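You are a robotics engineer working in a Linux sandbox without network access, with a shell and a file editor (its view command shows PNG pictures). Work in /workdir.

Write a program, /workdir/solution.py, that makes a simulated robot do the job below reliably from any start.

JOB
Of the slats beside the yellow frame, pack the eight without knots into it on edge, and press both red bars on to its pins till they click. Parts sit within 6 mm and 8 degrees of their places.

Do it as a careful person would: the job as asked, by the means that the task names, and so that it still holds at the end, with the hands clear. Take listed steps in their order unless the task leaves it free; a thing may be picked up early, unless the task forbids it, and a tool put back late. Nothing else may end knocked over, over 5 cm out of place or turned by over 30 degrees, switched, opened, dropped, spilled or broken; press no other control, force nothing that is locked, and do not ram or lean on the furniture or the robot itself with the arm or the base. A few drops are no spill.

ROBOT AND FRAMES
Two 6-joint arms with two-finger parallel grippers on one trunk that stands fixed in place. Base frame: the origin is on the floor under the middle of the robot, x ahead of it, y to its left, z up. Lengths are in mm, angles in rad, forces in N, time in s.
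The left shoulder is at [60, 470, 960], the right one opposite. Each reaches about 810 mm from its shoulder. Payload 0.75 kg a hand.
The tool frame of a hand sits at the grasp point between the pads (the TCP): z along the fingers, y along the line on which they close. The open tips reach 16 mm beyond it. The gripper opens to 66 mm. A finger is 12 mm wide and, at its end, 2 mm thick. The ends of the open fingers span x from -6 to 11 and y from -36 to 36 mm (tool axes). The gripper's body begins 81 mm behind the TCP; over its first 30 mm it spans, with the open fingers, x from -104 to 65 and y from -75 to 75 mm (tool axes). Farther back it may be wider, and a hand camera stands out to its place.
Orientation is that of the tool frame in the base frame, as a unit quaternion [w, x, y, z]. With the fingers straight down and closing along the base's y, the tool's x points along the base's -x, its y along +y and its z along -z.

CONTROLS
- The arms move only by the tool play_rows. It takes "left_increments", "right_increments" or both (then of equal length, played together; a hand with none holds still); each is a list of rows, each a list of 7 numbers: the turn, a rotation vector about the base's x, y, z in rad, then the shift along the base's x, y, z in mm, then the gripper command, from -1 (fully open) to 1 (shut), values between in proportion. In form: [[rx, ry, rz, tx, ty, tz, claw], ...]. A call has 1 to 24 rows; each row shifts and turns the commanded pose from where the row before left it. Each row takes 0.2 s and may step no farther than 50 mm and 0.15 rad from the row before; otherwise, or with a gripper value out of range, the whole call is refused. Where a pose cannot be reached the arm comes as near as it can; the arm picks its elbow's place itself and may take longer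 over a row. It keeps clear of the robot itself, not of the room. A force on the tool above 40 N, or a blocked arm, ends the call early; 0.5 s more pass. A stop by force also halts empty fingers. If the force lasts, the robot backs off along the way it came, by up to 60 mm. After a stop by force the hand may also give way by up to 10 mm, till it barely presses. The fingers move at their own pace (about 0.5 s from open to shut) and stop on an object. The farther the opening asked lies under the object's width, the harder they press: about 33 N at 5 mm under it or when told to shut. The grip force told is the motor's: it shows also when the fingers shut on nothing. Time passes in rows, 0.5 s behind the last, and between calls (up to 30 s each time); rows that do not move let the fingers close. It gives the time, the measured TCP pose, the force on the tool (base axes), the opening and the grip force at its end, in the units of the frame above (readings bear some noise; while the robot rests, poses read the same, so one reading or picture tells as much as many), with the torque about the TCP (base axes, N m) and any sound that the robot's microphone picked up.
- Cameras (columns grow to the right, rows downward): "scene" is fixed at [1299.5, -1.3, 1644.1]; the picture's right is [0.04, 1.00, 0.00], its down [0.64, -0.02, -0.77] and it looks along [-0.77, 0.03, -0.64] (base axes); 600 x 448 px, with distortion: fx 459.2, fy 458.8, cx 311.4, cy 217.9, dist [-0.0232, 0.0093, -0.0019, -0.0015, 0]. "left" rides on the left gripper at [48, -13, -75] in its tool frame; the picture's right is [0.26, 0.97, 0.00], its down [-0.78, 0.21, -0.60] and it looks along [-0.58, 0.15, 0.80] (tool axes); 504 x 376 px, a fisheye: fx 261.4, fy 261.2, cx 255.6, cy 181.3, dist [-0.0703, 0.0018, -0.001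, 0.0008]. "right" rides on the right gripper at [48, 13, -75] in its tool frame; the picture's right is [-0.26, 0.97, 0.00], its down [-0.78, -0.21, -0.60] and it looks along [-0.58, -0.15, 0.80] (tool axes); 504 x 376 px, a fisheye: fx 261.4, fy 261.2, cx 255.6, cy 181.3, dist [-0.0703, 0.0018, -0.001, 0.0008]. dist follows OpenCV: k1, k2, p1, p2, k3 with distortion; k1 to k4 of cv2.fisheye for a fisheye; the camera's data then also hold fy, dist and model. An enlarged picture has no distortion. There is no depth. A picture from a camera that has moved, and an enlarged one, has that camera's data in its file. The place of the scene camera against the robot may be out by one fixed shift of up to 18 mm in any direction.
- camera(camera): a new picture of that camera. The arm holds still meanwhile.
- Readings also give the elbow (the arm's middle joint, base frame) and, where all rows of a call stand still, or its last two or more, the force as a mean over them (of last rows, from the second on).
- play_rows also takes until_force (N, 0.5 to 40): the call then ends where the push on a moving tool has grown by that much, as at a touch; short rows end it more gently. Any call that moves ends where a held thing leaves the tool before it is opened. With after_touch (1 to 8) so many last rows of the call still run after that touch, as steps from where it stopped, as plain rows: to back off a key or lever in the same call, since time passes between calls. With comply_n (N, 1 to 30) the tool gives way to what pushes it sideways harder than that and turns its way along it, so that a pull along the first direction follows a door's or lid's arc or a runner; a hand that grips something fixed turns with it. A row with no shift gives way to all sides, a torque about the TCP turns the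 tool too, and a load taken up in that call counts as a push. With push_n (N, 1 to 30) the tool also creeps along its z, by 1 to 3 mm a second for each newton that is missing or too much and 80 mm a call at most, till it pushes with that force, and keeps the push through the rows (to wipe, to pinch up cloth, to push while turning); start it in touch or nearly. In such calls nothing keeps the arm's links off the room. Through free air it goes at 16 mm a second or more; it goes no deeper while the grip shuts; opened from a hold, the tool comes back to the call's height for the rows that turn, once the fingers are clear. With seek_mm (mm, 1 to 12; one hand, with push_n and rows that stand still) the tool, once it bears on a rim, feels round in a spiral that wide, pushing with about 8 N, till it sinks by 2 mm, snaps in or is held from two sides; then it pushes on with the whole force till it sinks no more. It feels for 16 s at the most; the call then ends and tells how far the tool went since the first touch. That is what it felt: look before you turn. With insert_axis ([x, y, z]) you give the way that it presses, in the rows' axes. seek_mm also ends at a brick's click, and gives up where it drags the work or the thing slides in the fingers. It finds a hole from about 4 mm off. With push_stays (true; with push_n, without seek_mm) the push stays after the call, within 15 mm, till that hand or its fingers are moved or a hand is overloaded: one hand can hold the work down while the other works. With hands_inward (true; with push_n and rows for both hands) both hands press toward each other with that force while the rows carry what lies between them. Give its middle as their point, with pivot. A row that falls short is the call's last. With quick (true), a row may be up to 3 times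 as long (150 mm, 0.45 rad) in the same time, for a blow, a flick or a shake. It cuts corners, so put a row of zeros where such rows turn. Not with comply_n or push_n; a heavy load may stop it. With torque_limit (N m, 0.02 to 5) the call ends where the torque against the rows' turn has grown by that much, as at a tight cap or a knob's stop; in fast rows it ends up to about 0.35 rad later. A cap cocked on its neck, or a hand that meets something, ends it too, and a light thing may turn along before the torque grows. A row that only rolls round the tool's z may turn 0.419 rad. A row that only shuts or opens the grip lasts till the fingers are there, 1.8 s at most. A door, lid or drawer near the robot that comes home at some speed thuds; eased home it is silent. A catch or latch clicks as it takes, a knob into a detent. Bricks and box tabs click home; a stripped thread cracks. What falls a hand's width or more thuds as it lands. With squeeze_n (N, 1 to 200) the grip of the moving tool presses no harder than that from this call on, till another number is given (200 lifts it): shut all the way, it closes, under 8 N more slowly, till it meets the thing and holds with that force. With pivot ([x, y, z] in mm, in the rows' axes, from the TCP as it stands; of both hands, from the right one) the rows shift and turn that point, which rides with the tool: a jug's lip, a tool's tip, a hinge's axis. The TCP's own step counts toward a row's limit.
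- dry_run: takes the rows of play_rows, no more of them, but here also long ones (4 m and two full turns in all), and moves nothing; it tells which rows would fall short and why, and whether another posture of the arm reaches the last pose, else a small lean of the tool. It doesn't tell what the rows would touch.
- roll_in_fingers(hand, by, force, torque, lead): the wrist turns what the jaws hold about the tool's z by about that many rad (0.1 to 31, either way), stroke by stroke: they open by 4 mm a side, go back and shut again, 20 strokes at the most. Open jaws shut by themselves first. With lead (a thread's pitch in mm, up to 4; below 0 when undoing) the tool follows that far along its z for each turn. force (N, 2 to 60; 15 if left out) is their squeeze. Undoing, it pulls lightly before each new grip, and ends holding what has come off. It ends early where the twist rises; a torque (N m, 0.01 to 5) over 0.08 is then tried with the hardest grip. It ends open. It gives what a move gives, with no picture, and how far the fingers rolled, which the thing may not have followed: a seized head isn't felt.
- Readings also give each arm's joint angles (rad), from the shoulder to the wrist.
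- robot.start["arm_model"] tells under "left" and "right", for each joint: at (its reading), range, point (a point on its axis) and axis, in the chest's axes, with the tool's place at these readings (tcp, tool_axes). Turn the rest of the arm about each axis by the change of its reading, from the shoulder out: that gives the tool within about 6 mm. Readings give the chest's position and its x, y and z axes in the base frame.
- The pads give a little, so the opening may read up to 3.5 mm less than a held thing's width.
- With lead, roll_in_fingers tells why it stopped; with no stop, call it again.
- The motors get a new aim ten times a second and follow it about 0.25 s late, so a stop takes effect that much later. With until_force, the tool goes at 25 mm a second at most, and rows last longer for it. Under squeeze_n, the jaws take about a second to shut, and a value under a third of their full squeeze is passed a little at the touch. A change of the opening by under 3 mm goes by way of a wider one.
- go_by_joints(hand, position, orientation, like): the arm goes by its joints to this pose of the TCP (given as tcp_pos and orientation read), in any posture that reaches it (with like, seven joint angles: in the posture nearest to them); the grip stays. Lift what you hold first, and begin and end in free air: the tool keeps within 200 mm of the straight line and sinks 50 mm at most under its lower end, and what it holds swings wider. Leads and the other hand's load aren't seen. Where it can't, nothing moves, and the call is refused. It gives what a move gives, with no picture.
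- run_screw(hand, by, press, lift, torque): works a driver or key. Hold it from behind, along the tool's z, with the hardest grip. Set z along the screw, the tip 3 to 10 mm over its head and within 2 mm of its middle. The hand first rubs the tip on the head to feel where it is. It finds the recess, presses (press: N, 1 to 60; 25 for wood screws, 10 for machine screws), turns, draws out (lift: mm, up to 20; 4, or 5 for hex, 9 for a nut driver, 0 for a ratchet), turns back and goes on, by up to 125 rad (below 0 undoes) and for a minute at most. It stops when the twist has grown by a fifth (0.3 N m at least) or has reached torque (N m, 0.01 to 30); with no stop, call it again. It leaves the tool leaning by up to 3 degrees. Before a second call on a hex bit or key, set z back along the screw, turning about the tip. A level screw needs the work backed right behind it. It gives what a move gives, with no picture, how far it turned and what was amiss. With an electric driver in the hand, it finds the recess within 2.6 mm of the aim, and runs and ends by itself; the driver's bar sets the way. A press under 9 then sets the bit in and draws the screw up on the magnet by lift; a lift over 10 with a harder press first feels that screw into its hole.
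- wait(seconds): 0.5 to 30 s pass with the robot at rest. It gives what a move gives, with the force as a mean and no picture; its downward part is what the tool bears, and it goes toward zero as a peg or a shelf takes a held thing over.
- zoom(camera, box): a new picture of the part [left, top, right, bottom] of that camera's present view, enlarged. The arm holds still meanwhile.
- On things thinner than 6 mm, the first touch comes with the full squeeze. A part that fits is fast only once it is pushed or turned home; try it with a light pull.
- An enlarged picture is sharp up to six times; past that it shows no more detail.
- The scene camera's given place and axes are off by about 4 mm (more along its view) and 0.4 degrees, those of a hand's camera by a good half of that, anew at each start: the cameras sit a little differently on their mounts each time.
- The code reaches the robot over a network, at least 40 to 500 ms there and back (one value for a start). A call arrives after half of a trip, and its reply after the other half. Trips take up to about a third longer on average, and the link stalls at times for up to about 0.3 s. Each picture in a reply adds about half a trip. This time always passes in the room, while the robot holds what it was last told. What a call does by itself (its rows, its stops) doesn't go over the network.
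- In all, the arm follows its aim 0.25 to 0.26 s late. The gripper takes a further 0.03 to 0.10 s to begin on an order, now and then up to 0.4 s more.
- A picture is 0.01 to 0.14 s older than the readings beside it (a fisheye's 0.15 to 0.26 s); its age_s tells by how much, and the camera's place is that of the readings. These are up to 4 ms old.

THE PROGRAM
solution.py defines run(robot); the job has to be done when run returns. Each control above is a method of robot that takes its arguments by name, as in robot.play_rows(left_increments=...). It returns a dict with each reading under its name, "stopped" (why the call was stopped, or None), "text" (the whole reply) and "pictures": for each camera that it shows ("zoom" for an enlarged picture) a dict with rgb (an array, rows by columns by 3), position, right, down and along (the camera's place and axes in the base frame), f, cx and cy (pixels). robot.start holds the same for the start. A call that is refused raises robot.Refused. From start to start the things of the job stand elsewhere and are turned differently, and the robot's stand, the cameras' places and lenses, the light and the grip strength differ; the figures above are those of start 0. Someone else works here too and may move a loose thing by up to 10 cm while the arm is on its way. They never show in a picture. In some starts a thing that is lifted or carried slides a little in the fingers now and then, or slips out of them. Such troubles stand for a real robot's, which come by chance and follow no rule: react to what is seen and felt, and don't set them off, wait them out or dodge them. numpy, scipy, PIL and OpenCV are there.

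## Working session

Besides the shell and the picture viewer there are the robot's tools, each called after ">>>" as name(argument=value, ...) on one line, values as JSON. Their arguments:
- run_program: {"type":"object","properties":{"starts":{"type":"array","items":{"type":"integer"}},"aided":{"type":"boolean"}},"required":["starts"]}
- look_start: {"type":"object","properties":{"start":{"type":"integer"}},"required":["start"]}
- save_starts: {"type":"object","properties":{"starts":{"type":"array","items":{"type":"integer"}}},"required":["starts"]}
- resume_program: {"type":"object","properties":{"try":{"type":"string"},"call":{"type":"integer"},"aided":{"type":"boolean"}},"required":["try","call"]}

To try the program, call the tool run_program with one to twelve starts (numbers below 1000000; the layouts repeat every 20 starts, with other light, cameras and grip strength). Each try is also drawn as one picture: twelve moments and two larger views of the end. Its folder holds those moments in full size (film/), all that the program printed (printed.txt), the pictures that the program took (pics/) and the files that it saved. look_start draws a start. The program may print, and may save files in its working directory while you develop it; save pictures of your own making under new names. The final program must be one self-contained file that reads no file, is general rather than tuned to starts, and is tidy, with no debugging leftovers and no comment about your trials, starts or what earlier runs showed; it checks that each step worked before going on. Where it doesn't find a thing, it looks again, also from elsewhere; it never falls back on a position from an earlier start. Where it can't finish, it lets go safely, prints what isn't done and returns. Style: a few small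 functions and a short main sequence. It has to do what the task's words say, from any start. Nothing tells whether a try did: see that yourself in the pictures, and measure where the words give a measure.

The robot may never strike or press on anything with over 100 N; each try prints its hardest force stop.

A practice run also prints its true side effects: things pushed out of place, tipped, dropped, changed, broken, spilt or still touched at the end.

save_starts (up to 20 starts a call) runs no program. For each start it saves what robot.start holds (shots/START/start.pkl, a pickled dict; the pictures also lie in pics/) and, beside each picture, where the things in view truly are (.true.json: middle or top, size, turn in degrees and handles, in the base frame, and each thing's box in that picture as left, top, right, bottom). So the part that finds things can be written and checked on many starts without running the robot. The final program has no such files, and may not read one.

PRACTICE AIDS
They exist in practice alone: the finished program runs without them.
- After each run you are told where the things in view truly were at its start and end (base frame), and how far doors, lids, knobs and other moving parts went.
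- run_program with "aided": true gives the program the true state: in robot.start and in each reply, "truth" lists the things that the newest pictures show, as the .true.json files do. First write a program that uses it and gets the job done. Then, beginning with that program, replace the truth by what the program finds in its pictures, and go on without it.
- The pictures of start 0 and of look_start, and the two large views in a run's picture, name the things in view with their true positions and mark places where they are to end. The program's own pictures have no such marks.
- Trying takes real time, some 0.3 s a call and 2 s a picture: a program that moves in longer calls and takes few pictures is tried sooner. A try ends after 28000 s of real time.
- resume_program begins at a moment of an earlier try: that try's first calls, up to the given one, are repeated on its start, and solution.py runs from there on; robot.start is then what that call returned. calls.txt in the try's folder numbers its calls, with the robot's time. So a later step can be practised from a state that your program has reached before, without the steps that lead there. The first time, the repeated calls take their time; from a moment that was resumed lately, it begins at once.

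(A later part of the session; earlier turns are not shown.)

```bash
cd /workdir && sed -n 900,1345p solution.py
```

```text
def back(distance):
    return pose([0, 0, -distance])


def upper_side(T):
    """The side of a part at this pose that is up."""
    return EDGE if abs(T[2, 1]) > abs(T[2, 2]) else FACE


def grip(solid, side, along, lean, roll=0, depth=None):
    """The tool's pose in a part's frame: the tips go depth deep from this side, and the hand leans toward -x."""
    depth = depth or (20 if side is EDGE else 13.5)
    tip = [along, 0, depth - np.abs(side[:, 2]) @ solid.size / 2 - 6 * np.sin(lean)]
    return pose(axes=side) @ pose(tip, ry(lean) @ rz(roll)) @ back(16)


def middle_grips(solid):
    """(cost, grip) for the grips with which a part goes into its place."""
    return [(0.6 * lean, grip(solid, EDGE if solid is SLAT else FACE, 8 * np.sin(lean), lean)) for lean in LEANS]


def second_grip(solid, first, grips):
    """The cost and the best of these grips for a second hand, which has to keep clear of the first."""
    hand, options = hand_shape(span(solid, first) + 12), []
    for cost, G in grips:
        room = clearance(hand, first, hand_shape(span(solid, G) + 20), G)
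        options.append((cost + (4 / room if room > 10 else 110 - room), G))
    return min(options, key=lambda option: option[0])


def end_grips(solid, side, then):
    """(cost, grip) for grips from this side near an end, with the cost of one of the grips that then follow."""
    options, costs = [], {0.4: 0.6, 0.5: 0.15, 0.66: 0.2, 0.8: 0.24, 0.9: 0.6}
    for share, lean, roll in itertools.product(costs, LEANS[::3], (0, np.pi)):
        G = grip(solid, side, -share * solid.size[0] / 2, lean, roll)
        if not (roll and lean > 0.3):
            options.append((costs[share] + 0.4 * lean + 0.1 * roll + second_grip(solid, HALF_TURN @ G, then)[0], G))
    return options


def span(solid, G):
    """How wide a part is between the fingers."""
    return np.abs(G[:3, 1]) @ solid.size


def rate(arm, places, grips):
    """The least cost of holding a part at each of these places, also lifted off them, and the index of that grip."""
    tools = np.asarray(places)[..., None, :, :] @ [G for _, G in grips]
    costs = [cost for cost, _ in grips] + arm.strain(tools) + 0.5 * arm.strain(shifted(tools, [0, 0, 85]))
    return costs.min(-1), costs.argmin(-1)


def crowding(bench, opening, T, parts=()):
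    """The cost of how near a hand at this pose comes to the robot's base, to the frame and to these parts."""
    around = [(FRAME, bench.frame.pose), (PINS, bench.frame.pose), *shapes(parts)]
    near = [clearance(hand_shape(opening), T, *one) for one in around if norm(one[1][:3, 3] - T[:3, 3]) < 300]
    room = min(8, ROBOT_BASE.distance(apply(T, HAND_CORNERS)), *near)
    return 0.2 * (8 - room) + 2 * max(0, 1 - room)


def plan_pick(bench, arm, part, grips):
    """The cost of the best way to pick a part up; the part's pose, turned end for end if need be; and the grip."""
    others, options = [one for one in bench.loose + bench.built[1:] if one is not part], []
    side = upper_side(part.pose)
    for T, (cost, G) in itertools.product((part.pose, part.pose @ pose(axes=side @ rz(np.pi) @ side.T)), grips):
        cost = rate(arm, T, [(cost, G)])[0]
        options.append((cost + (cost < 100 and crowding(bench, span(part.solid, G) + 9, T @ G, others)), T, G))
    return min(options, key=lambda option: option[0])


def plan_meeting(bench, giver, taker, G, goal):
    """The cost and the pose of the giver's load that suit both arms best, low over the table and beside the frame."""
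    part, area = giver.load, np.array([[bench.row + 10, -230], [bench.row + 60, 230]])
    grips = {giver: inv(part.pose), taker: G}
    corners = np.vstack([part.solid.corners, *(apply(T, HAND_CORNERS[::2]) for T in grips.values())])
    random = np.random.default_rng(0)
    turns, spots = Rotation.random(6000, random), random.uniform(*area, (6000, 2))
    for width in (0.2, 0.1, 0.04, 0):
        axes = turns.as_matrix()
        height = -(axes[:, 2] @ corners.T).min(1)
        places = pose(np.c_[spots, bench.level + height], axes)
        across = bench.placer.side * (inv(bench.frame.pose) @ places)[:, 1] @ np.c_[part.solid.corners, np.ones(8)].T
        costs = 0.015 * height + 0.006 * np.maximum(across.max(1) + 170, 0)
        costs += sum(arm.strain(places @ T) + 0.3 * arm.strain(places @ T @ back(70)) for arm, T in grips.items())
        for arm, T in [(giver, part.place()), (taker, goal)][:1 + (taker is bench.placer)]:
            costs += 0.3 * norm(arm.joints_for(places @ grips[arm]) - arm.joints_for(T @ grips[arm]), axis=1)
        best = np.repeat(np.argsort(costs)[:20], 75)
        turns = Rotation.from_rotvec(random.normal(0, width, (len(best), 3))) * turns[best]
        spots = np.clip(spots[best] + random.normal(0, 150 * width, (len(best), 2)), *area)
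    return costs.min(), places[costs.argmin()]


def next_slot(bench, gap, height=0, tilt=0):
    """A slat's pose in the frame, at a gap from the pack's face and with its top tilted away from it."""
    side = bench.placer.side
    axes = rx(np.pi / 2 - side * tilt)
    return pose([0, bench.face + side * gap, BED + height] + axes @ [0, 25, -side * 7.5], axes)


def pushers(side):
    """(cost, tool pose) for shut fingers that push with their tips, at the origin, away from the given side."""
    return [(0.3 * abs(lean), pose([30 * np.sin(lean), 0, 0], rx(-0.4 * side) @ ry(-lean) @ DOWN) @ back(16))
            for lean in LEANS - 0.35]


def seat(side, x):
    """A bar's pose in the frame, with its -x end to the given side."""
    return pose([x, 0, POST_TOP + 8], rz(-side * np.pi / 2))


def plan_frame(bench, arm):
    """Where the frame should stand so that the arm reaches the places that are left in it; None if it may stay."""
    steps = np.array(list(itertools.product(np.arange(-0.2, 0.21, 0.1), range(0, -81, -20), range(0, 141, 20))))
    places = pose(bench.frame.pose[:3, 3] + steps[:, [1, 2, 2]] * [1, arm.side, 0],
                  [rz(turn) @ bench.frame.pose[:3, :3] for turn in steps[:, 0]])
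    costs = 0.004 * norm(steps * [150, 1, 1], axis=1) + (2.5 if bench.packed else 0.7) * (np.abs(steps).max(1) > 1e-6)
    costs += rate(arm, places @ next_slot(bench, 0), middle_grips(SLAT))[0]
    costs += rate(arm, places @ seat(arm.side, PIN_X + 12), middle_grips(BAR))[0]
    for index in np.argsort(costs):
        T = places[index]
        if np.abs(steps[index]).max() < 1e-6:
            return None
        if T[0, 3] > bench.row - 22 and all(clearance(FRAME, T, part.solid, part.pose) > 15 for part in bench.loose):
            return T


def plan_rest(bench, arm):
    """The tool's pose that sets its load down on a free spot in the row of parts."""
    part, options, around = arm.load, [], shapes(bench.loose) + [(FOOTPRINT, bench.frame.pose)]
    for y, turn, roll in itertools.product(range(-600, 601, 10), (0, np.pi), np.arange(4) * np.pi / 2):
        T = arm.raised(pose([bench.row, y, 0], rz(turn) @ rx(roll)) @ inv(part.pose), bench.table + 1)
        cost = arm.strain(T) + arm.strain(shifted(T, [0, 0, 85])) + 20 * (1 + T[2, 2]) ** 2
        if cost < 20:
            room = min(clearance(part.solid, T @ part.pose, *one) for one in around)
            options.append((cost + 20 / max(room, 0.5) + crowding(bench, arm.width + 10, T, bench.loose), T))
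    return min(options, key=lambda option: option[0], default=(0, arm.taken_at))[1]


# ---------------------------------------------------------------- the steps

def slide_clear(bench, arm, part, G):
    """If a part lies too near another for this grip, slides it away with the fingertips pressed on it."""
    def room(shift):
        fingers, around = hand_shape(span(part.solid, G) + 9, True), {bench.frame, *bench.loose} - {part}
        return min(clearance(fingers, shifted(part.pose, shift) @ G, *one) for one in shapes(around))

    shift = max((y * part.pose[:3, 1] for y in (-16, 16)), key=room)
    if not bench.is_raised(part) and room(np.zeros(3)) < 1.5 < room(shift):
        arm.opening = 12
        arm.travel(shifted(part.pose @ G, [0, 0, 60]), bench.level)
        bench.look([arm], [part])
        arm.settle(shifted(part.pose @ G, [0, 0, 17]), 2)
        arm.press(5, shift)
        arm.withdraw()
        part.pose, part.doubt = shifted(part.pose, shift), spread([0.003, 0.003, 0.04], [3, 5, 1])


def pick(bench, arm, part, G):
    """Picks a loose part up with this grip. After one that lay on others, all of them have to be found anew."""
    def tool(height):
        return part.pose @ shifted(G, -height * upper_side(part.pose)[:, 2])

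    arm.opening = span(part.solid, G) + 9
    arm.travel(tool(70), bench.level)
    bench.look([arm], [part])
    arm.move(tool(34))
    bench.look([arm], [part], 8)
    arm.settle(tool(18 + 6 * (upper_side(part.pose) is EDGE)))
    arm.move(tool(0), 5)
    bench.look([arm], [part], 6)
    bench.surveyed &= not bench.is_raised(part)
    arm.take(part, G)
    bench.loose.remove(part)
    arm.move(shifted(arm.place(), [0, 0, 30]))


def lay_down(bench, arm):
    """Puts what a hand holds back on the table."""
    T = plan_rest(bench, arm)
    arm.travel(shifted(T, [0, 0, 25]), bench.level)
    arm.play([np.r_[0, 0, 0, 0, 0, -4]] * 7, until_force=10)
    arm.open(min(66, arm.width + 10))
    arm.withdraw()


def hand_over(bench, giver, taker, grips, place):
    """Passes the giver's load, which is on its way to this place in the frame, to the taker."""
    part, plans = giver.load, []
    on_edge = span(part.solid, grips[0][1]) < 20
    for alike in [part.pose @ pose(axes=turn(np.pi)) for turn in ((rz, rx, ry) if on_edge else (rz,))] + [part.pose]:
        part.pose = alike
        cost, G = second_grip(part.solid, inv(alike), grips)
        more, T = plan_meeting(bench, giver, taker, G, bench.frame.pose @ place)
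        plans.append((cost + more, T, G, alike))
    _, T, G, part.pose = min(plans, key=lambda plan: plan[0])
    giver.travel(T @ inv(part.pose), bench.level)
    taker.opening = min(66, span(part.solid, G) + 20)
    taker.travel(part.place() @ G @ back(70), part.corners()[:, 2].max() + 15)
    bench.look([taker, giver], [part])
    taker.settle(part.place() @ G @ back(22), 2)
    bench.look([taker], [part], 8)
    taker.settle(part.place() @ G)
    taker.take(part, G)
    giver.open(min(66, giver.width + 16))
    giver.move(giver.place() @ back(70))
    bench.park(giver)


def fetch(bench, part, place):
    """Brings a part into the placer's hand, gripped so that it reaches this place in the frame."""
    placer, helper = bench.placer, bench.helper
    relay = [(0, grip(part.solid, FACE, -0.27 * part.solid.size[0], 0.6, depth=21))]

    def last_grips():
        T = bench.frame.pose @ place
        return [(min(rate(placer, T, [(cost, G)])[0], 50 + cost) + crowding(bench, span(part.solid, G) + 6, T @ G), G)
                for cost, G in middle_grips(part.solid)]

    if not part.holder:
        side, least = upper_side(part.pose), min(cost for cost, _ in last_grips())
        ways = [(helper, end_grips(part.solid, side, last_grips())),
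                (placer, end_grips(part.solid, side, [(1 + least, relay[0][1])]))]
        ways += [(placer, last_grips())] * int((side is EDGE) == (part.solid is SLAT) and least < 5)
        plans = [(*plan_pick(bench, arm, part, grips), arm) for arm, grips in ways]
        _, part.pose, G, arm = min(plans, key=lambda plan: plan[0])
        slide_clear(bench, arm, part, G)
        pick(bench, arm, part, G)
    if part.holder is placer and (abs(inv(part.pose)[0, 3]) > 25 or part.pose[2, 2] > 0.5):
        hand_over(bench, placer, helper, relay, place)
    if part.holder is helper:
        draw_frame_near(bench)
        hand_over(bench, helper, placer, last_grips(), place)


def draw_frame_near(bench):
    """Draws the frame by its nearest post, if the placer would not reach the places that are left in it."""
    arm, frame, post = bench.placer, bench.frame, block(19.4, 15.8, 2 * POST_TOP, yellow)
    grips = [(0.6 * lean, pose([-PIN_X, arm.side * 70, 0]) @ grip(post, FACE, 0, lean, depth=30)) for lean in LEANS]
    for _ in range(3 if len(bench.packed) < 7 else 0):
        goal = plan_frame(bench, arm)
        if goal is None:
            return
        G = grips[rate(arm, frame.pose, grips)[1]][1]
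        bench.park(bench.helper)
        arm.opening = 36
        arm.travel(shifted(frame.pose @ G, [0, 0, 60]), bench.level)
        bench.look([arm], bench.built)
        arm.settle(frame.pose @ G, 2)
        arm.shut(post.size[1])
        arm.settle(goal @ G, 3, 4)
        arm.take_aim()
        arm.open(36)
        arm.move(shifted(arm.place(), [0, 0, 60]))
        frame.pose, frame.doubt = goal, spread([0.003, 0.003, 0.04], [5, 5, 1])
        bench.look([arm], bench.built, 25)
        bench.park(arm)


def guide(bench, slat):
    """Gives the tool's pose that holds the slat at a gap from the pack's face, at a height and a tilt."""
    return lambda *where: bench.frame.pose @ next_slot(bench, *where) @ inv(slat.pose)


def let_go(bench, slat, place):
    """Opens the fingers from a slat that is to stand at this place in the frame, and sees that it does."""
    arm = bench.placer
    arm.open(20)
    slat.holder, slat.pose, slat.doubt = bench.frame, place, spread(0.02, 2)
    arm.move(shifted(arm.place(), [0, 0, 50]), 5)
    arm.open(66)
    bench.look([arm], [slat, *bench.built], 10)
    if bench.miss(slat, place)[2] > 6:
        raise Trouble("a slat does not stand on the frame's bed")


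def stand(bench, slat):
    """Stands a slat on the frame's bed, with room for a finger between it and the pack."""
    arm, tool, gap = bench.placer, guide(bench, slat), min(19, GAP - 19 - 15 * len(bench.packed))
    fetch(bench, slat, next_slot(bench, gap))
    arm.travel(tool(gap - 5, 76), bench.level)
    bench.look([arm], [slat, *bench.built])
    arm.settle(tool(gap - 5, 60), 2)
    arm.move(tool(gap - 3, 26))
    bench.look([arm], [slat, *bench.built], 6)
    arm.settle(tool(gap - 1, 19))
    arm.settle(tool(gap, 0), 1, 4)
    bench.look([arm], [slat, *bench.built], 6)
    if bench.miss(slat, next_slot(bench, gap))[2] > 7:
        raise Trouble("a slat does not go down into the frame")
    let_go(bench, slat, next_slot(bench, gap))


def close_up(bench, slat):
    """Pushes a standing slat, low down, till it is against the pack's face."""
    arm, side, home = bench.placer, bench.placer.side, next_slot(bench, 0)

    def tips(gap):
        return bench.frame.pose @ pose([0, bench.face + side * (17 + gap), BED + 16])

    G = pushers(side)[rate(arm, tips(0), pushers(side))[1]][1]
    for beyond in 2.5, 4, 5.5:
        gap = bench.miss(slat, home)[1]
        arm.opening = 0
        arm.travel(shifted(tips(gap + 8) @ G, [0, 0, 55]), bench.level)
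        arm.settle(tips(gap + 8) @ G, 2)
        arm.move(tips(-beyond) @ G, 3)
        arm.move(tips(8) @ G)
        arm.move(shifted(tips(8) @ G, [0, 0, 65]))
        slat.pose, slat.doubt = shifted(home, [slat.pose[0, 3], 0, 0]), spread(0.02, 2)
        arm.open(66)
        bench.look([arm], [slat, *bench.built], 10)
        if bench.miss(slat, home)[1] < 3.5:
            return
    raise Trouble("a slat does not close up to the pack")


def tuck_in(bench, slat):
    """Puts the last slat into the gap: tilted, so that one edge goes in first, then upright, and lets it slide home."""
    arm, tool, tilt = bench.placer, guide(bench, slat), -0.33
    fetch(bench, slat, next_slot(bench, 0, 30, tilt))
    arm.travel(tool(4, 76, tilt), bench.level)
    bench.look([arm], [slat, *bench.built])
    arm.settle(tool(4, 58, tilt))
    bench.look([arm], [slat, *bench.built], 6)
    arm.settle(tool(5, 55, tilt))
    arm.move(tool(5, 44, tilt), 3)
    arm.move(tool(0, 44, tilt), 2)
    arm.move(tool(0.5, 38, tilt / 2), 3)
    bench.look([arm], [slat, *bench.built], 6)
    if bench.miss(slat, next_slot(bench, 0, 38, tilt / 2))[2] > 9:
        raise Trouble("the last slat does not go into the gap")
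    height = 28 - apply(inv(slat.pose), [[-6, 0, 16], [6, 0, 16]])[:, 1].min()
    arm.move(tool(2, height), 4)
    for _ in range(3):
        bench.look([arm], [slat, *bench.built], 6)
        if bench.miss(slat, next_slot(bench, 2, height))[::2].max() < 2:
            break
        arm.settle(tool(2, height))
    let_go(bench, slat, next_slot(bench, 2))


def stands_in_frame(bench, slat):
    """Whether a loose slat stands in the frame already, upright or leaning on the pack; if so, that is noted."""
    leeway = [0.31, 0.04, 0.2, 8, GAP - 15 * len(bench.packed) - 5, 4]
    for turn in np.eye(3), rx(np.pi), ry(np.pi), rz(np.pi):
        T = inv(bench.frame.pose) @ slat.place() @ pose(axes=turn)
        if not slat.holder and (np.abs(step_between(next_slot(bench, 0, 0, -0.19), T)) < leeway).all():
            slat.holder, slat.pose = bench.frame, T
            bench.loose.remove(slat)
            return True
    return False


def pack(bench, slat):
    """Adds a slat to the pack."""
    last = len(bench.packed) == 7
    if not stands_in_frame(bench, slat):
        (tuck_in if last else stand)(bench, slat)
    if not last:
        close_up(bench, slat)
    slat.pose = pose(slat.pose[:3, 3] * [1, 1, 0] + [0, 0, BED + 25.5], rx(np.pi / 2))
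    bench.set_packed([*bench.packed, slat])
    bench.park(bench.placer)


def press_on(bench, bar, place):
    """Sets the placer's bar on the pins at this place in the frame and presses it; tells whether it clicked."""
    def tool(height):
        return bench.frame.pose @ shifted(place, [0, 0, height]) @ inv(bar.pose)

    arm = bench.placer
    arm.travel(tool(34), bench.level)
    bench.look([arm], [bar, *bench.built])
    arm.settle(tool(19))
    bench.look([arm], [bar, *bench.built], 6)
    arm.settle(tool(17), 0.7)
    arm.clicked = False
    arm.move(tool(4), 3)
    for force, options in (10, {}), (12, {"seek_mm": 5}), (20, {}):
        if not arm.clicked:
            arm.press(force, **options)
    return arm.clicked


def clip(bench, bar):
    """Clips a bar on the far pins, or else on the near ones. One that goes down without a click is turned over."""
    arm, place = bench.placer, seat(bench.placer.side, -PIN_X if bench.clipped else PIN_X)
    for turned in False, True:
        fetch(bench, bar, place)
        if press_on(bench, bar, place):
            break
        if turned or bench.miss(bar, place)[2] > 5:
            raise Trouble("a bar does not click")
        arm.withdraw()
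        bar.pose = bar.pose @ pose(axes=FACE)
    arm.open(40)
    bar.holder, bar.pose, bar.doubt = bench.frame, place, spread(0.003, 0.5)
    bench.clipped.append(bar)
    arm.withdraw()
    bench.park(arm)


def next_part(bench):
    """The part that is in a hand; else one that lies on something; else the one nearest to the frame."""
    parts = [arm.load for arm in bench.arms if arm.load] or bench.usable()
    if not parts:
        raise Trouble("the next part is not found")
    beside = bench.frame.pose[1, 3] + 30 * bench.placer.side
    bench.current = min(parts, key=lambda part: (not bench.is_raised(part), abs(part.pose[1, 3] - beside)))
    return bench.current


def clear_hands(bench, empty):
    """Takes the hands out of whatever they were at; if they are to be empty, they put down what they hold."""
    for arm in sorted(bench.arms, key=lambda arm: bool(arm.load)):
        if not arm.load:
            arm.open(min(66, max(arm.width + 6, 20)))
        arm.withdraw()
    for arm in sorted(bench.arms, key=lambda arm: bool(arm.load)):
        if arm.load and empty:
            lay_down(bench, arm)
        bench.park(arm)


def run(robot):
    """Adds one part after the other. After a failure it clears the hands, finds the parts anew and tries again."""
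    bench, failures = Bench(robot), 0
    while failures < 9:
        try:
            if failures:
                clear_hands(bench, empty=failures > 1)
            if len(bench.clipped) == 2 or failures > 6:
                break
            if not bench.surveyed:
                bench.survey(failures)
            part = next_part(bench)
            (pack if part.solid is SLAT else clip)(bench, part)
            failures = 0
        except (Trouble, robot.Refused) as trouble:
            print(f"A step failed: {trouble}.")
            bench.surveyed, failures = False, failures + 1
    if len(bench.clipped) < 2:
        print(f"Not done: only {len(bench.packed)} of 8 slats are packed and {len(bench.clipped)} of 2 bars are on.")
```

```bash
cd /workdir && rm -rf /tmp/src_028 && cp -r src /tmp/src_028 && cp solution.py /tmp/solution_028.py && md5sum solution.py && grep -n "truth\|open(\|pickle\|imwrite" solution.py | grep -v "arm.open\|giver.open\|def open"
```

```text
8e2204c4d85a6c604a4c142fc0a35864  solution.py
```

>>> run_program(starts=[220,221,222,223,224,225,226,227,228,229,230,231], aided=false)

```text
start 220: the program ran to its end; ended at 1609 s after 753 calls; force stops 0; side effects: none; picture: runs/028_start220/film.png
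truly, at the start (base frame, mm): pack frame middle [504.0, 97.0, 840.0], turned -95.0 degrees; clean short slat middle [560.0, 239.0, 807.0], turned -2.0 degrees; clean short slat middle [524.0, 321.0, 807.0], turned 1.0 degrees; clean short slat middle [540.0, 464.0, 807.0], turned -4.0 degrees; clean short slat middle [486.0, 555.0, 807.0], turned 1.0 degrees; clean short slat middle [480.0, -57.0, 807.0], turned -3.0 degrees; clean short slat middle [502.0, -217.0, 807.0], turned 4.0 degrees; clean short slat middle [505.0, -294.0, 807.0], turned 1.0 degrees; clean short slat middle [485.0, -380.0, 807.0], turned -10.0 degrees; keeper bar middle [454.0, 647.0, 808.0], turned -18.0 degrees; keeper bar middle [518.0, -496.0, 808.0], turned 10.0 degrees; knotty short slat middle [503.0, -130.0, 807.0], turned 1.0 degrees; meter on key middle [678.0, -170.0, 825.0], slid to -0.0 (shut 0.0, open 2.0); knotty short slat middle [503.0, 392.0, 807.0], turned 0.0 degrees; rubber stamp middle [680.0, -260.0, 839.0], turned -82.0 degrees; moisture meter middle [710.0, -170.0, 813.0], turned -90.0 degrees
truly, at the end (base frame, mm): pack frame middle [509.0, 172.0, 840.0], turned -86.0 degrees; clean short slat middle [514.0, 118.0, 841.0], turned -176.0 degrees; clean short slat middle [513.0, 133.0, 841.0], turned -176.0 degrees; clean short slat middle [510.0, 163.0, 841.0], turned 4.0 degrees; clean short slat middle [508.0, 178.0, 841.0], turned 4.0 degrees; clean short slat middle [510.0, 148.0, 841.0], turned 4.0 degrees; clean short slat middle [509.0, 193.0, 841.0], turned 4.0 degrees; clean short slat middle [508.0, 208.0, 841.0], turned 4.0 degrees; clean short slat middle [504.0, 224.0, 841.0], turned 4.0 degrees; keeper bar middle [577.0, 178.0, 875.0],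 turned 94.0 degrees; keeper bar middle [442.0, 167.0, 875.0], turned 95.0 degrees; knotty short slat middle [503.0, 392.0, 807.0], turned 0.0 degrees; knotty short slat middle [503.0, -130.0, 807.0], turned 1.0 degrees
truly, parts that move: meter on key slides from 0 (shut) to 2 (open) mm: -0 at the start, -0 to -0 on the way, -0 at the end
A step failed: a part is not where it was expected.

start 221: the program ran to its end; ended at 1576 s after 740 calls; force stops 0; side effects: none; picture: runs/028_start221/film.png
truly, at the start (base frame, mm): pack frame middle [460.0, 77.0, 840.0], turned -89.0 degrees; clean short slat middle [444.0, 222.0, 807.0], turned 6.0 degrees; clean short slat middle [437.0, 313.0, 807.0], turned 2.0 degrees; clean short slat middle [426.0, 474.0, 807.0], turned 1.0 degrees; clean short slat middle [434.0, 541.0, 807.0], turned 0.0 degrees; clean short slat middle [424.0, -49.0, 807.0], turned -2.0 degrees; clean short slat middle [416.0, -207.0, 807.0], turned 6.0 degrees; clean short slat middle [402.0, -292.0, 807.0], turned -3.0 degrees; clean short slat middle [382.0, -387.0, 807.0], turned 5.0 degrees; keeper bar middle [453.0, 623.0, 808.0], turned 171.0 degrees; keeper bar middle [365.0, -473.0, 808.0], turned -163.0 degrees; knotty short slat middle [403.0, -130.0, 807.0], turned 1.0 degrees; meter on key middle [578.0, -170.0, 825.0], slid to -0.0 (shut 0.0, open 2.0); rubber stamp middle [580.0, -260.0, 839.0], turned -82.0 degrees; moisture meter middle [610.0, -170.0, 813.0], turned -90.0 degrees; knotty short slat middle [404.0, 392.0, 807.0], turned 0.0 degrees
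truly, at the end (base frame, mm): pack frame middle [460.0, 77.0, 840.0], turned -89.0 degrees; clean short slat middle [461.0, 22.0, 841.0], turned -179.0 degrees; clean short slat middle [461.0, 52.0, 841.0], turned -179.0 degrees; clean short slat middle [461.0, 82.0, 841.0], turned -179.0 degrees; clean short slat middle [460.0, 112.0, 841.0], turned 1.0 degrees; clean short slat middle [461.0, 37.0, 841.0], turned -179.0 degrees; clean short slat middle [462.0, 67.0, 841.0], turned 1.0 degrees; clean short slat middle [462.0, 97.0, 841.0], turned 1.0 degrees; clean short slat middle [459.0, 129.0, 841.0], turned 1.0 degrees; keeper bar middle [528.0, 78.0, 875.0], turned 91.0 degrees; keeper bar middle [392.0, 75.0, 875.0], turned 91.0 degrees; knotty short slat middle [404.0, 392.0, 807.0], turned 0.0 degrees; knotty short slat middle [403.0, -130.0, 807.0], turned 1.0 degrees; rubber stamp middle [580.0, -260.0, 839.0], turned -82.0 degrees; sanding block middle [600.0, -485.0, 815.0], turned -6.0 degrees; ink pad middle [620.0, -370.0, 808.0], turned -90.0 degrees
truly, parts that move: meter on key slides from 0 (shut) to 2 (open) mm: -0 at the start, -0 to -0 on the way, -0 at the end

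start 222: the program ran to its end; ended at 1424 s after 704 calls; force stops 0; side effects: none; picture: runs/028_start222/film.png
truly, at the start (base frame, mm): pack frame middle [446.0, 91.0, 840.0], turned -91.0 degrees; clean short slat middle [488.0, 228.0, 807.0], turned 1.0 degrees; clean short slat middle [391.0, 311.0, 807.0], turned 2.0 degrees; clean short slat middle [388.0, 470.0, 807.0], turned -1.0 degrees; clean short slat middle [418.0, 560.0, 807.0], turned 8.0 degrees; clean short slat middle [432.0, -37.0, 807.0], turned -2.0 degrees; clean short slat middle [407.0, -207.0, 807.0], turned -5.0 degrees; clean short slat middle [393.0, -294.0, 807.0], turned 1.0 degrees; clean short slat middle [384.0, -403.0, 807.0], turned 2.0 degrees; keeper bar middle [391.0, 636.0, 808.0], turned -179.0 degrees; keeper bar middle [416.0, -518.0, 808.0], turned -4.0 degrees; knotty short slat middle [403.0, -130.0, 807.0], turned 1.0 degrees; knotty short slat middle [404.0, 392.0, 807.0], turned 0.0 degrees; meter on key middle [578.0, -170.0, 825.0], slid to -0.0 (shut 0.0, open 2.0); rubber stamp middle [580.0, -260.0, 839.0], turned -82.0 degrees; moisture meter middle [610.0, -170.0, 813.0], turned -90.0 degrees
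truly, at the end (base frame, mm): pack frame middle [446.0, 91.0, 840.0], turned -91.0 degrees; clean short slat middle [444.0, 37.0, 841.0], turned -1.0 degrees; clean short slat middle [447.0, 67.0, 841.0], turned -1.0 degrees; clean short slat middle [447.0, 97.0, 841.0], turned -1.0 degrees; clean short slat middle [447.0, 127.0, 841.0], turned -1.0 degrees; clean short slat middle [446.0, 52.0, 841.0], turned 179.0 degrees; clean short slat middle [448.0, 82.0, 841.0], turned -1.0 degrees; clean short slat middle [447.0, 112.0, 841.0], turned -1.0 degrees; clean short slat middle [445.0, 142.0, 841.0], turned -1.0 degrees; keeper bar middle [514.0, 90.0, 875.0], turned -91.0 degrees; keeper bar middle [378.0, 92.0, 875.0], turned -91.0 degrees; knotty short slat middle [404.0, 392.0, 807.0], turned 0.0 degrees; knotty short slat middle [403.0, -130.0, 807.0], turned 1.0 degrees; wood crumb middle [584.0, 461.0, 802.0], turned -68.0 degrees; rubber stamp middle [580.0, -260.0, 839.0], turned -82.0 degrees; ink pad middle [620.0, -370.0, 808.0], turned -90.0 degrees
truly, parts that move: meter on key slides from 0 (shut) to 2 (open) mm: -0 at the start, -0 to -0 on the way, -0 at the end

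start 223: the program ran to its end; ended at 1591 s after 769 calls; force stops 0; side effects: none; picture: runs/028_start223/film.png
truly, at the start (base frame, mm): pack frame middle [514.0, 32.0, 840.0], turned -92.0 degrees; clean short slat middle [547.0, 175.0, 807.0], turned -8.0 degrees; clean short slat middle [538.0, 262.0, 807.0], turned -2.0 degrees; clean short slat middle [506.0, 412.0, 807.0], turned -1.0 degrees; clean short slat middle [514.0, 505.0, 807.0], turned 5.0 degrees; clean short slat middle [536.0, -104.0, 807.0], turned -4.0 degrees; clean short slat middle [520.0, -268.0, 807.0], turned -1.0 degrees; clean short slat middle [485.0, -353.0, 807.0], turned 0.0 degrees; clean short slat middle [504.0, -434.0, 807.0], turned 1.0 degrees; keeper bar middle [570.0, 573.0, 808.0], turned -2.0 degrees; keeper bar middle [489.0, -562.0, 808.0], turned -64.0 degrees; knotty short slat middle [503.0, -180.0, 807.0], turned 1.0 degrees; knotty short slat middle [503.0, 342.0, 807.0], turned 0.0 degrees
truly, at the end (base frame, mm): pack frame middle [488.0, 126.0, 840.0], turned -93.0 degrees; clean short slat middle [486.0, 72.0, 841.0], turned 177.0 degrees; clean short slat middle [487.0, 87.0, 841.0], turned 177.0 degrees; clean short slat middle [488.0, 102.0, 841.0], turned -3.0 degrees; clean short slat middle [489.0, 132.0, 841.0], turned -3.0 degrees; clean short slat middle [488.0, 117.0, 841.0], turned -3.0 degrees; clean short slat middle [491.0, 147.0, 841.0], turned -3.0 degrees; clean short slat middle [491.0, 162.0, 841.0], turned -3.0 degrees; clean short slat middle [493.0, 179.0, 841.0], turned -3.0 degrees; keeper bar middle [556.0, 122.0, 875.0], turned -94.0 degrees; keeper bar middle [420.0, 131.0, 875.0], turned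 87.0 degrees; knotty short slat middle [503.0, 342.0, 807.0], turned 0.0 degrees; knotty short slat middle [503.0, -180.0, 807.0], turned 1.0 degrees
truly, parts that move: meter on key slides from 0 (shut) to 2 (open) mm: -0 at the start, -0 to -0 on the way, -0 at the end
A step failed: a part slipped out of the left hand.

start 224: the program ran to its end; ended at 1648 s after 804 calls; force stops 0; side effects: none; picture: runs/028_start224/film.png
truly, at the start (base frame, mm): pack frame middle [359.0, 75.0, 840.0], turned -91.0 degrees; clean short slat middle [396.0, 208.0, 807.0], turned 3.0 degrees; clean short slat middle [361.0, 295.0, 807.0], turned 4.0 degrees; clean short slat middle [328.0, 487.0, 807.0], turned -2.0 degrees; clean short slat middle [354.0, 556.0, 807.0], turned 0.0 degrees; clean short slat middle [387.0, -51.0, 807.0], turned -3.0 degrees; clean short slat middle [354.0, -223.0, 807.0], turned -2.0 degrees; clean short slat middle [333.0, -296.0, 807.0], turned 1.0 degrees; clean short slat middle [345.0, -366.0, 807.0], turned 0.0 degrees; keeper bar middle [388.0, 658.0, 808.0], turned -28.0 degrees; keeper bar middle [334.0, -490.0, 808.0], turned 84.0 degrees; knotty short slat middle [353.0, -130.0, 807.0], turned 1.0 degrees; meter on key middle [528.0, -170.0, 825.0], slid to -0.0 (shut 0.0, open 2.0); rubber stamp middle [530.0, -260.0, 839.0], turned -82.0 degrees; moisture meter middle [560.0, -170.0, 813.0], turned -90.0 degrees; knotty short slat middle [353.0, 392.0, 807.0], turned 0.0 degrees
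truly, at the end (base frame, mm): pack frame middle [304.0, 93.0, 840.0], turned -93.0 degrees; clean short slat middle [300.0, 39.0, 841.0], turned 177.0 degrees; clean short slat middle [302.0, 54.0, 841.0], turned 177.0 degrees; clean short slat middle [304.0, 99.0, 841.0], turned 177.0 degrees; clean short slat middle [306.0, 130.0, 841.0], turned 178.0 degrees; clean short slat middle [303.0, 69.0, 841.0], turned 177.0 degrees; clean short slat middle [303.0, 84.0, 841.0], turned -3.0 degrees; clean short slat middle [306.0, 114.0, 841.0], turned -3.0 degrees; clean short slat middle [305.0, 147.0, 841.0], turned -2.0 degrees; keeper bar middle [372.0, 90.0, 875.0], turned 87.0 degrees; keeper bar middle [236.0, 96.0, 875.0], turned 87.0 degrees; knotty short slat middle [353.0, 392.0, 807.0], turned 0.0 degrees; knotty short slat middle [353.0, -130.0, 807.0], turned 1.0 degrees; rubber stamp middle [530.0, -260.0, 839.0], turned -82.0 degrees; ink pad middle [570.0, -370.0, 808.0], turned -90.0 degrees; sanding block middle [550.0, -485.0, 815.0], turned -6.0 degrees
truly, parts that move: meter on key slides from 0 (shut) to 2 (open) mm: -0 at the start, -0 to -0 on the way, -0 at the end
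A step failed: a part is not where it was expected.
A step failed: a part is not where it was expected.
A step failed: a part is not where it was expected.

start 225: the program ran to its end; ended at 1878 s after 789 calls; force stops 0; side effects: none; picture: runs/028_start225/film.png
truly, at the start (base frame, mm): pack frame middle [529.0, 79.0, 840.0], turned -87.0 degrees; clean short slat middle [513.0, 228.0, 807.0], turned -1.0 degrees; clean short slat middle [509.0, 310.0, 807.0], turned 4.0 degrees; clean short slat middle [490.0, 463.0, 807.0], turned 2.0 degrees; clean short slat middle [484.0, 553.0, 807.0], turned 5.0 degrees; clean short slat middle [505.0, -48.0, 807.0], turned 0.0 degrees; clean short slat middle [512.0, -224.0, 807.0], turned -1.0 degrees; clean short slat middle [518.0, -297.0, 807.0], turned -2.0 degrees; clean short slat middle [502.0, -376.0, 807.0], turned 0.0 degrees; keeper bar middle [470.0, 647.0, 808.0], turned -19.0 degrees; keeper bar middle [550.0, -509.0, 808.0], turned -123.0 degrees; knotty short slat middle [503.0, -130.0, 807.0], turned 1.0 degrees; meter on key middle [678.0, -170.0, 825.0], slid to -0.0 (shut 0.0, open 2.0)
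truly, at the end (base frame, mm): pack frame middle [499.0, 166.0, 840.0], turned -92.0 degrees; clean short slat middle [497.0, 112.0, 841.0], turned 178.0 degrees; clean short slat middle [498.0, 127.0, 841.0], turned -2.0 degrees; clean short slat middle [498.0, 157.0, 841.0], turned -2.0 degrees; clean short slat middle [500.0, 172.0, 841.0], turned -2.0 degrees; clean short slat middle [495.0, 142.0, 841.0], turned -2.0 degrees; clean short slat middle [499.0, 187.0, 841.0], turned -2.0 degrees; clean short slat middle [501.0, 202.0, 841.0], turned -2.0 degrees; clean short slat middle [500.0, 218.0, 841.0], turned -2.0 degrees; keeper bar middle [567.0, 164.0, 875.0], turned -92.0 degrees; keeper bar middle [431.0, 169.0, 875.0], turned -92.0 degrees; knotty short slat middle [503.0, 392.0, 807.0], turned 0.0 degrees; knotty short slat middle [503.0, -130.0, 807.0], turned 1.0 degrees
truly, parts that move: meter on key slides from 0 (shut) to 2 (open) mm: -0 at the start, -0 to -0 on the way, -0 at the end; gauge plunger slides from 0 (shut) to 40 (open) mm: -0 at the start, -0 to -0 on the way, -0 at the end
A step failed: a part is not where it was expected.
A step failed: a part slipped out of the right hand.

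start 226: the program ran to its end; ended at 1601 s after 772 calls; force stops 0; side effects: none; picture: runs/028_start226/film.png
truly, at the start (base frame, mm): pack frame middle [545.0, 90.0, 840.0], turned -100.0 degrees; clean short slat middle [505.0, 228.0, 807.0], turned 0.0 degrees; clean short slat middle [479.0, 321.0, 807.0], turned -1.0 degrees; clean short slat middle [524.0, 471.0, 807.0], turned 8.0 degrees; clean short slat middle [526.0, 558.0, 807.0], turned 0.0 degrees; clean short slat middle [530.0, -58.0, 807.0], turned -2.0 degrees; clean short slat middle [485.0, -206.0, 807.0], turned 3.0 degrees; clean short slat middle [507.0, -282.0, 807.0], turned -2.0 degrees; clean short slat middle [519.0, -378.0, 807.0], turned -5.0 degrees; keeper bar middle [489.0, 645.0, 808.0], turned 0.0 degrees; keeper bar middle [470.0, -475.0, 808.0], turned 24.0 degrees; knotty short slat middle [503.0, -130.0, 807.0], turned 1.0 degrees; knotty short slat middle [503.0, 392.0, 807.0], turned 0.0 degrees; meter on key middle [678.0, -170.0, 825.0], slid to -0.0 (shut 0.0, open 2.0); rubber stamp middle [680.0, -260.0, 839.0], turned -82.0 degrees
truly, at the end (base frame, mm): pack frame middle [500.0, 184.0, 840.0], turned -93.0 degrees; clean short slat middle [496.0, 130.0, 841.0], turned 177.0 degrees; clean short slat middle [497.0, 144.0, 841.0], turned -3.0 degrees; clean short slat middle [499.0, 159.0, 841.0], turned -3.0 degrees; clean short slat middle [499.0, 190.0, 841.0], turned -3.0 degrees; clean short slat middle [499.0, 174.0, 841.0], turned -3.0 degrees; clean short slat middle [503.0, 204.0, 841.0], turned -3.0 degrees; clean short slat middle [502.0, 220.0, 841.0], turned -3.0 degrees; clean short slat middle [503.0, 236.0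, 841.0], turned -3.0 degrees; keeper bar middle [567.0, 180.0, 875.0], turned -93.0 degrees; keeper bar middle [432.0, 187.0, 875.0], turned -93.0 degrees; knotty short slat middle [503.0, 392.0, 807.0], turned 0.0 degrees; knotty short slat middle [503.0, -130.0, 807.0], turned 1.0 degrees
truly, parts that move: meter on key slides from 0 (shut) to 2 (open) mm: -0 at the start, -0 to -0 on the way, -0 at the end
A step failed: a part is not where it was expected.

start 227: the program ran to its end; ended at 1511 s after 740 calls; force stops 0; side effects: none; picture: runs/028_start227/film.png
truly, at the start (base frame, mm): pack frame middle [525.0, 101.0, 840.0], turned -90.0 degrees; clean short slat middle [538.0, 227.0, 807.0], turned -1.0 degrees; clean short slat middle [483.0, 305.0, 807.0], turned 2.0 degrees; clean short slat middle [520.0, 486.0, 807.0], turned 0.0 degrees; clean short slat middle [488.0, 557.0, 807.0], turned -2.0 degrees; clean short slat middle [592.0, -42.0, 807.0], turned -6.0 degrees; clean short slat middle [491.0, -226.0, 807.0], turned 0.0 degrees; clean short slat middle [505.0, -294.0, 807.0], turned 1.0 degrees; clean short slat middle [494.0, -366.0, 807.0], turned 1.0 degrees; keeper bar middle [470.0, 654.0, 808.0], turned -14.0 degrees; keeper bar middle [497.0, -496.0, 808.0], turned -26.0 degrees; knotty short slat middle [503.0, -130.0, 807.0], turned 1.0 degrees; meter on key middle [678.0, -170.0, 825.0], slid to -0.0 (shut 0.0, open 2.0); rubber stamp middle [680.0, -260.0, 839.0], turned -82.0 degrees
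truly, at the end (base frame, mm): pack frame middle [481.0, 152.0, 840.0], turned -81.0 degrees; clean short slat middle [488.0, 98.0, 841.0], turned -171.0 degrees; clean short slat middle [488.0, 113.0, 841.0], turned -171.0 degrees; clean short slat middle [481.0, 142.0, 841.0], turned 9.0 degrees; clean short slat middle [478.0, 157.0, 841.0], turned -171.0 degrees; clean short slat middle [484.0, 128.0, 841.0], turned 9.0 degrees; clean short slat middle [477.0, 172.0, 841.0], turned 9.0 degrees; clean short slat middle [476.0, 187.0, 841.0], turned 9.0 degrees; clean short slat middle [474.0, 203.0, 841.0], turned 8.0 degrees; keeper bar middle [548.0, 162.0, 875.0], turned -81.0 degrees; keeper bar middle [414.0, 142.0, 875.0], turned 99.0 degrees; knotty short slat middle [504.0, 392.0, 807.0], turned 0.0 degrees; knotty short slat middle [503.0, -130.0, 807.0], turned 1.0 degrees
truly, parts that move: meter on key slides from 0 (shut) to 2 (open) mm: -0 at the start, -0 to -0 on the way, -0 at the end

start 228: the program ran to its end; ended at 2019 s after 874 calls; force stops 0; side effects: none; picture: runs/028_start228/film.png
truly, at the start (base frame, mm): pack frame middle [387.0, 82.0, 840.0], turned -92.0 degrees; clean short slat middle [421.0, 219.0, 807.0], turned 178.0 degrees; clean short slat middle [509.0, 321.0, 807.0], turned 1.0 degrees; clean short slat middle [377.0, 486.0, 807.0], turned 2.0 degrees; clean short slat middle [403.0, 566.0, 807.0], turned -4.0 degrees; clean short slat middle [377.0, -61.0, 807.0], turned 1.0 degrees; clean short slat middle [381.0, -199.0, 807.0], turned 180.0 degrees; clean short slat middle [421.0, -286.0, 807.0], turned -1.0 degrees; clean short slat middle [386.0, -373.0, 807.0], turned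 1.0 degrees; keeper bar middle [361.0, 662.0, 808.0], turned 180.0 degrees; keeper bar middle [369.0, -504.0, 808.0], turned -1.0 degrees; knotty short slat middle [403.0, -130.0, 807.0], turned 1.0 degrees; meter on key middle [578.0, -170.0, 825.0], slid to -0.0 (shut 0.0, open 2.0); rubber stamp middle [580.0, -260.0, 839.0], turned -82.0 degrees; moisture meter middle [610.0, -170.0, 813.0], turned -90.0 degrees; knotty short slat middle [403.0, 392.0, 807.0], turned 0.0 degrees
truly, at the end (base frame, mm): pack frame middle [387.0, 82.0, 840.0], turned -92.0 degrees; clean short slat middle [382.0, 28.0, 841.0], turned 178.0 degrees; clean short slat middle [387.0, 58.0, 841.0], turned -2.0 degrees; clean short slat middle [387.0, 88.0, 841.0], turned -2.0 degrees; clean short slat middle [388.0, 118.0, 841.0], turned -2.0 degrees; clean short slat middle [385.0, 43.0, 841.0], turned -2.0 degrees; clean short slat middle [387.0, 73.0, 841.0], turned 178.0 degrees; clean short slat middle [388.0, 103.0, 841.0], turned -2.0 degrees; clean short slat middle [389.0, 135.0, 841.0], turned -2.0 degrees; keeper bar middle [403.0, 428.0, 812.0], turned -178.0 degrees; keeper bar middle [369.0, -504.0, 808.0], turned -1.0 degrees; knotty short slat middle [403.0, 388.0, 807.0], turned 0.0 degrees; knotty short slat middle [403.0, -130.0, 807.0], turned 1.0 degrees; wood crumb middle [584.0, 462.0, 802.0], turned -68.0 degrees; rubber stamp middle [580.0, -260.0, 839.0], turned -82.0 degrees; sanding block middle [600.0, -485.0, 815.0], turned -6.0 degrees
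truly, parts that move: meter on key slides from 0 (shut) to 2 (open) mm: -0 at the start, -0 to -0 on the way, -0 at the end
A step failed: a part is not where it was expected.
A step failed: a part slipped out of the left hand.
A step failed: a part is not where it was expected.
A step failed: a part is not where it was expected.
A step failed: a part is not where it was expected.
A step failed: a part is not where it was expected.
A step failed: a part is not where it was expected.
A step failed: a part is not where it was expected.
Not done: only 8 of 8 slats are packed and 0 of 2 bars are on.

start 229: the program ran to its end; ended at 1513 s after 694 calls; force stops 0; side effects: none; picture: runs/028_start229/film.png
truly, at the start (base frame, mm): pack frame middle [462.0, 82.0, 840.0], turned -93.0 degrees; clean short slat middle [480.0, 213.0, 807.0], turned 1.0 degrees; clean short slat middle [457.0, 305.0, 807.0], turned 171.0 degrees; clean short slat middle [465.0, 477.0, 807.0], turned 6.0 degrees; clean short slat middle [468.0, 557.0, 807.0], turned 2.0 degrees; clean short slat middle [472.0, -56.0, 807.0], turned -3.0 degrees; clean short slat middle [443.0, -209.0, 807.0], turned -4.0 degrees; clean short slat middle [467.0, -290.0, 807.0], turned 0.0 degrees; clean short slat middle [433.0, -368.0, 807.0], turned -3.0 degrees; keeper bar middle [422.0, 641.0, 808.0], turned 161.0 degrees; keeper bar middle [433.0, -495.0, 808.0], turned 42.0 degrees; knotty short slat middle [453.0, -130.0, 807.0], turned 1.0 degrees; knotty short slat middle [453.0, 392.0, 807.0], turned 0.0 degrees
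truly, at the end (base frame, mm): pack frame middle [462.0, 81.0, 840.0], turned -93.0 degrees; clean short slat middle [459.0, 27.0, 841.0], turned -3.0 degrees; clean short slat middle [462.0, 57.0, 841.0], turned 177.0 degrees; clean short slat middle [463.0, 87.0, 841.0], turned -3.0 degrees; clean short slat middle [464.0, 117.0, 841.0], turned -3.0 degrees; clean short slat middle [461.0, 42.0, 841.0], turned -3.0 degrees; clean short slat middle [462.0, 72.0, 841.0], turned -3.0 degrees; clean short slat middle [463.0, 102.0, 841.0], turned -3.0 degrees; clean short slat middle [466.0, 133.0, 841.0], turned -3.0 degrees; keeper bar middle [530.0, 78.0, 875.0], turned -93.0 degrees; keeper bar middle [394.0, 85.0, 875.0], turned 87.0 degrees; knotty short slat middle [453.0, 392.0, 807.0], turned 0.0 degrees; knotty short slat middle [453.0, -130.0, 807.0], turned 1.0 degrees
truly, parts that move: meter on key slides from 0 (shut) to 2 (open) mm: -0 at the start, -0 to -0 on the way, -0 at the end

start 230: the program ran to its end; ended at 1633 s after 794 calls; force stops 0; side effects: none; picture: runs/028_start230/film.png
truly, at the start (base frame, mm): pack frame middle [610.0, 93.0, 840.0], turned -94.0 degrees; clean short slat middle [582.0, 238.0, 807.0], turned -2.0 degrees; clean short slat middle [540.0, 317.0, 807.0], turned 1.0 degrees; clean short slat middle [534.0, 458.0, 807.0], turned 0.0 degrees; clean short slat middle [559.0, 540.0, 807.0], turned -3.0 degrees; clean short slat middle [546.0, -54.0, 807.0], turned -4.0 degrees; clean short slat middle [559.0, -216.0, 807.0], turned 5.0 degrees; clean short slat middle [555.0, -294.0, 807.0], turned 1.0 degrees; clean short slat middle [556.0, -385.0, 807.0], turned -1.0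 degrees; keeper bar middle [595.0, 659.0, 808.0], turned -20.0 degrees; keeper bar middle [510.0, -468.0, 808.0], turned -165.0 degrees; knotty short slat middle [553.0, -130.0, 807.0], turned 1.0 degrees; knotty short slat middle [553.0, 392.0, 807.0], turned 0.0 degrees
truly, at the end (base frame, mm): pack frame middle [544.0, 164.0, 840.0], turned -85.0 degrees; clean short slat middle [549.0, 110.0, 841.0], turned -175.0 degrees; clean short slat middle [549.0, 125.0, 841.0], turned -175.0 degrees; clean short slat middle [546.0, 155.0, 841.0], turned 5.0 degrees; clean short slat middle [543.0, 170.0, 841.0], turned -175.0 degrees; clean short slat middle [549.0, 140.0, 841.0], turned 5.0 degrees; clean short slat middle [544.0, 185.0, 841.0], turned 5.0 degrees; clean short slat middle [545.0, 200.0, 841.0], turned 5.0 degrees; clean short slat middle [540.0, 215.0, 841.0], turned 5.0 degrees; keeper bar middle [612.0, 170.0, 875.0], turned -85.0 degrees; keeper bar middle [477.0, 159.0, 875.0], turned -85.0 degrees; knotty short slat middle [553.0, 392.0, 807.0], turned 0.0 degrees
truly, parts that move: meter on key slides from 0 (shut) to 2 (open) mm: -0 at the start, -0 to -0 on the way, -0 at the end
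A step failed: a part slipped out of the left hand.

start 231: the program ran to its end; ended at 1815 s after 768 calls; force stops 0; side effects: none; picture: runs/028_start231/film.png
truly, at the start (base frame, mm): pack frame middle [558.0, -13.0, 840.0], turned -90.0 degrees; clean short slat middle [590.0, 135.0, 807.0], turned -1.0 degrees; clean short slat middle [627.0, 218.0, 807.0], turned 2.0 degrees; clean short slat middle [576.0, 358.0, 807.0], turned 1.0 degrees; clean short slat middle [536.0, 449.0, 807.0], turned -1.0 degrees; clean short slat middle [596.0, -150.0, 807.0], turned 3.0 degrees; clean short slat middle [547.0, -317.0, 807.0], turned 4.0 degrees; clean short slat middle [547.0, -395.0, 807.0], turned -3.0 degrees; clean short slat middle [536.0, -471.0, 807.0], turned 0.0 degrees; keeper bar middle [506.0, 541.0, 808.0], turned -7.0 degrees; keeper bar middle [510.0, -601.0, 808.0], turned 66.0 degrees; knotty short slat middle [553.0, -230.0, 807.0], turned 1.0 degrees
truly, at the end (base frame, mm): pack frame middle [530.0, -80.0, 840.0], turned -93.0 degrees; clean short slat middle [532.0, -56.0, 841.0], turned -3.0 degrees; clean short slat middle [532.0, -86.0, 841.0], turned -3.0 degrees; clean short slat middle [528.0, -118.0, 841.0], turned 177.0 degrees; clean short slat middle [528.0, -134.0, 841.0], turned -3.0 degrees; clean short slat middle [535.0, -26.0, 841.0], turned -3.0 degrees; clean short slat middle [532.0, -41.0, 841.0], turned 177.0 degrees; clean short slat middle [532.0, -71.0, 841.0], turned 177.0 degrees; clean short slat middle [530.0, -101.0, 841.0], turned -3.0 degrees; keeper bar middle [462.0, -77.0, 875.0], turned -93.0 degrees; keeper bar middle [598.0, -83.0, 875.0], turned 88.0 degrees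; knotty short slat middle [553.0, 292.0, 807.0], turned 0.0 degrees; knotty short slat middle [553.0, -230.0, 807.0], turned 1.0 degrees
truly, parts that move: meter on key slides from 0 (shut) to 2 (open) mm: -0 at the start, -0 to -0 on the way, -0 at the end
```

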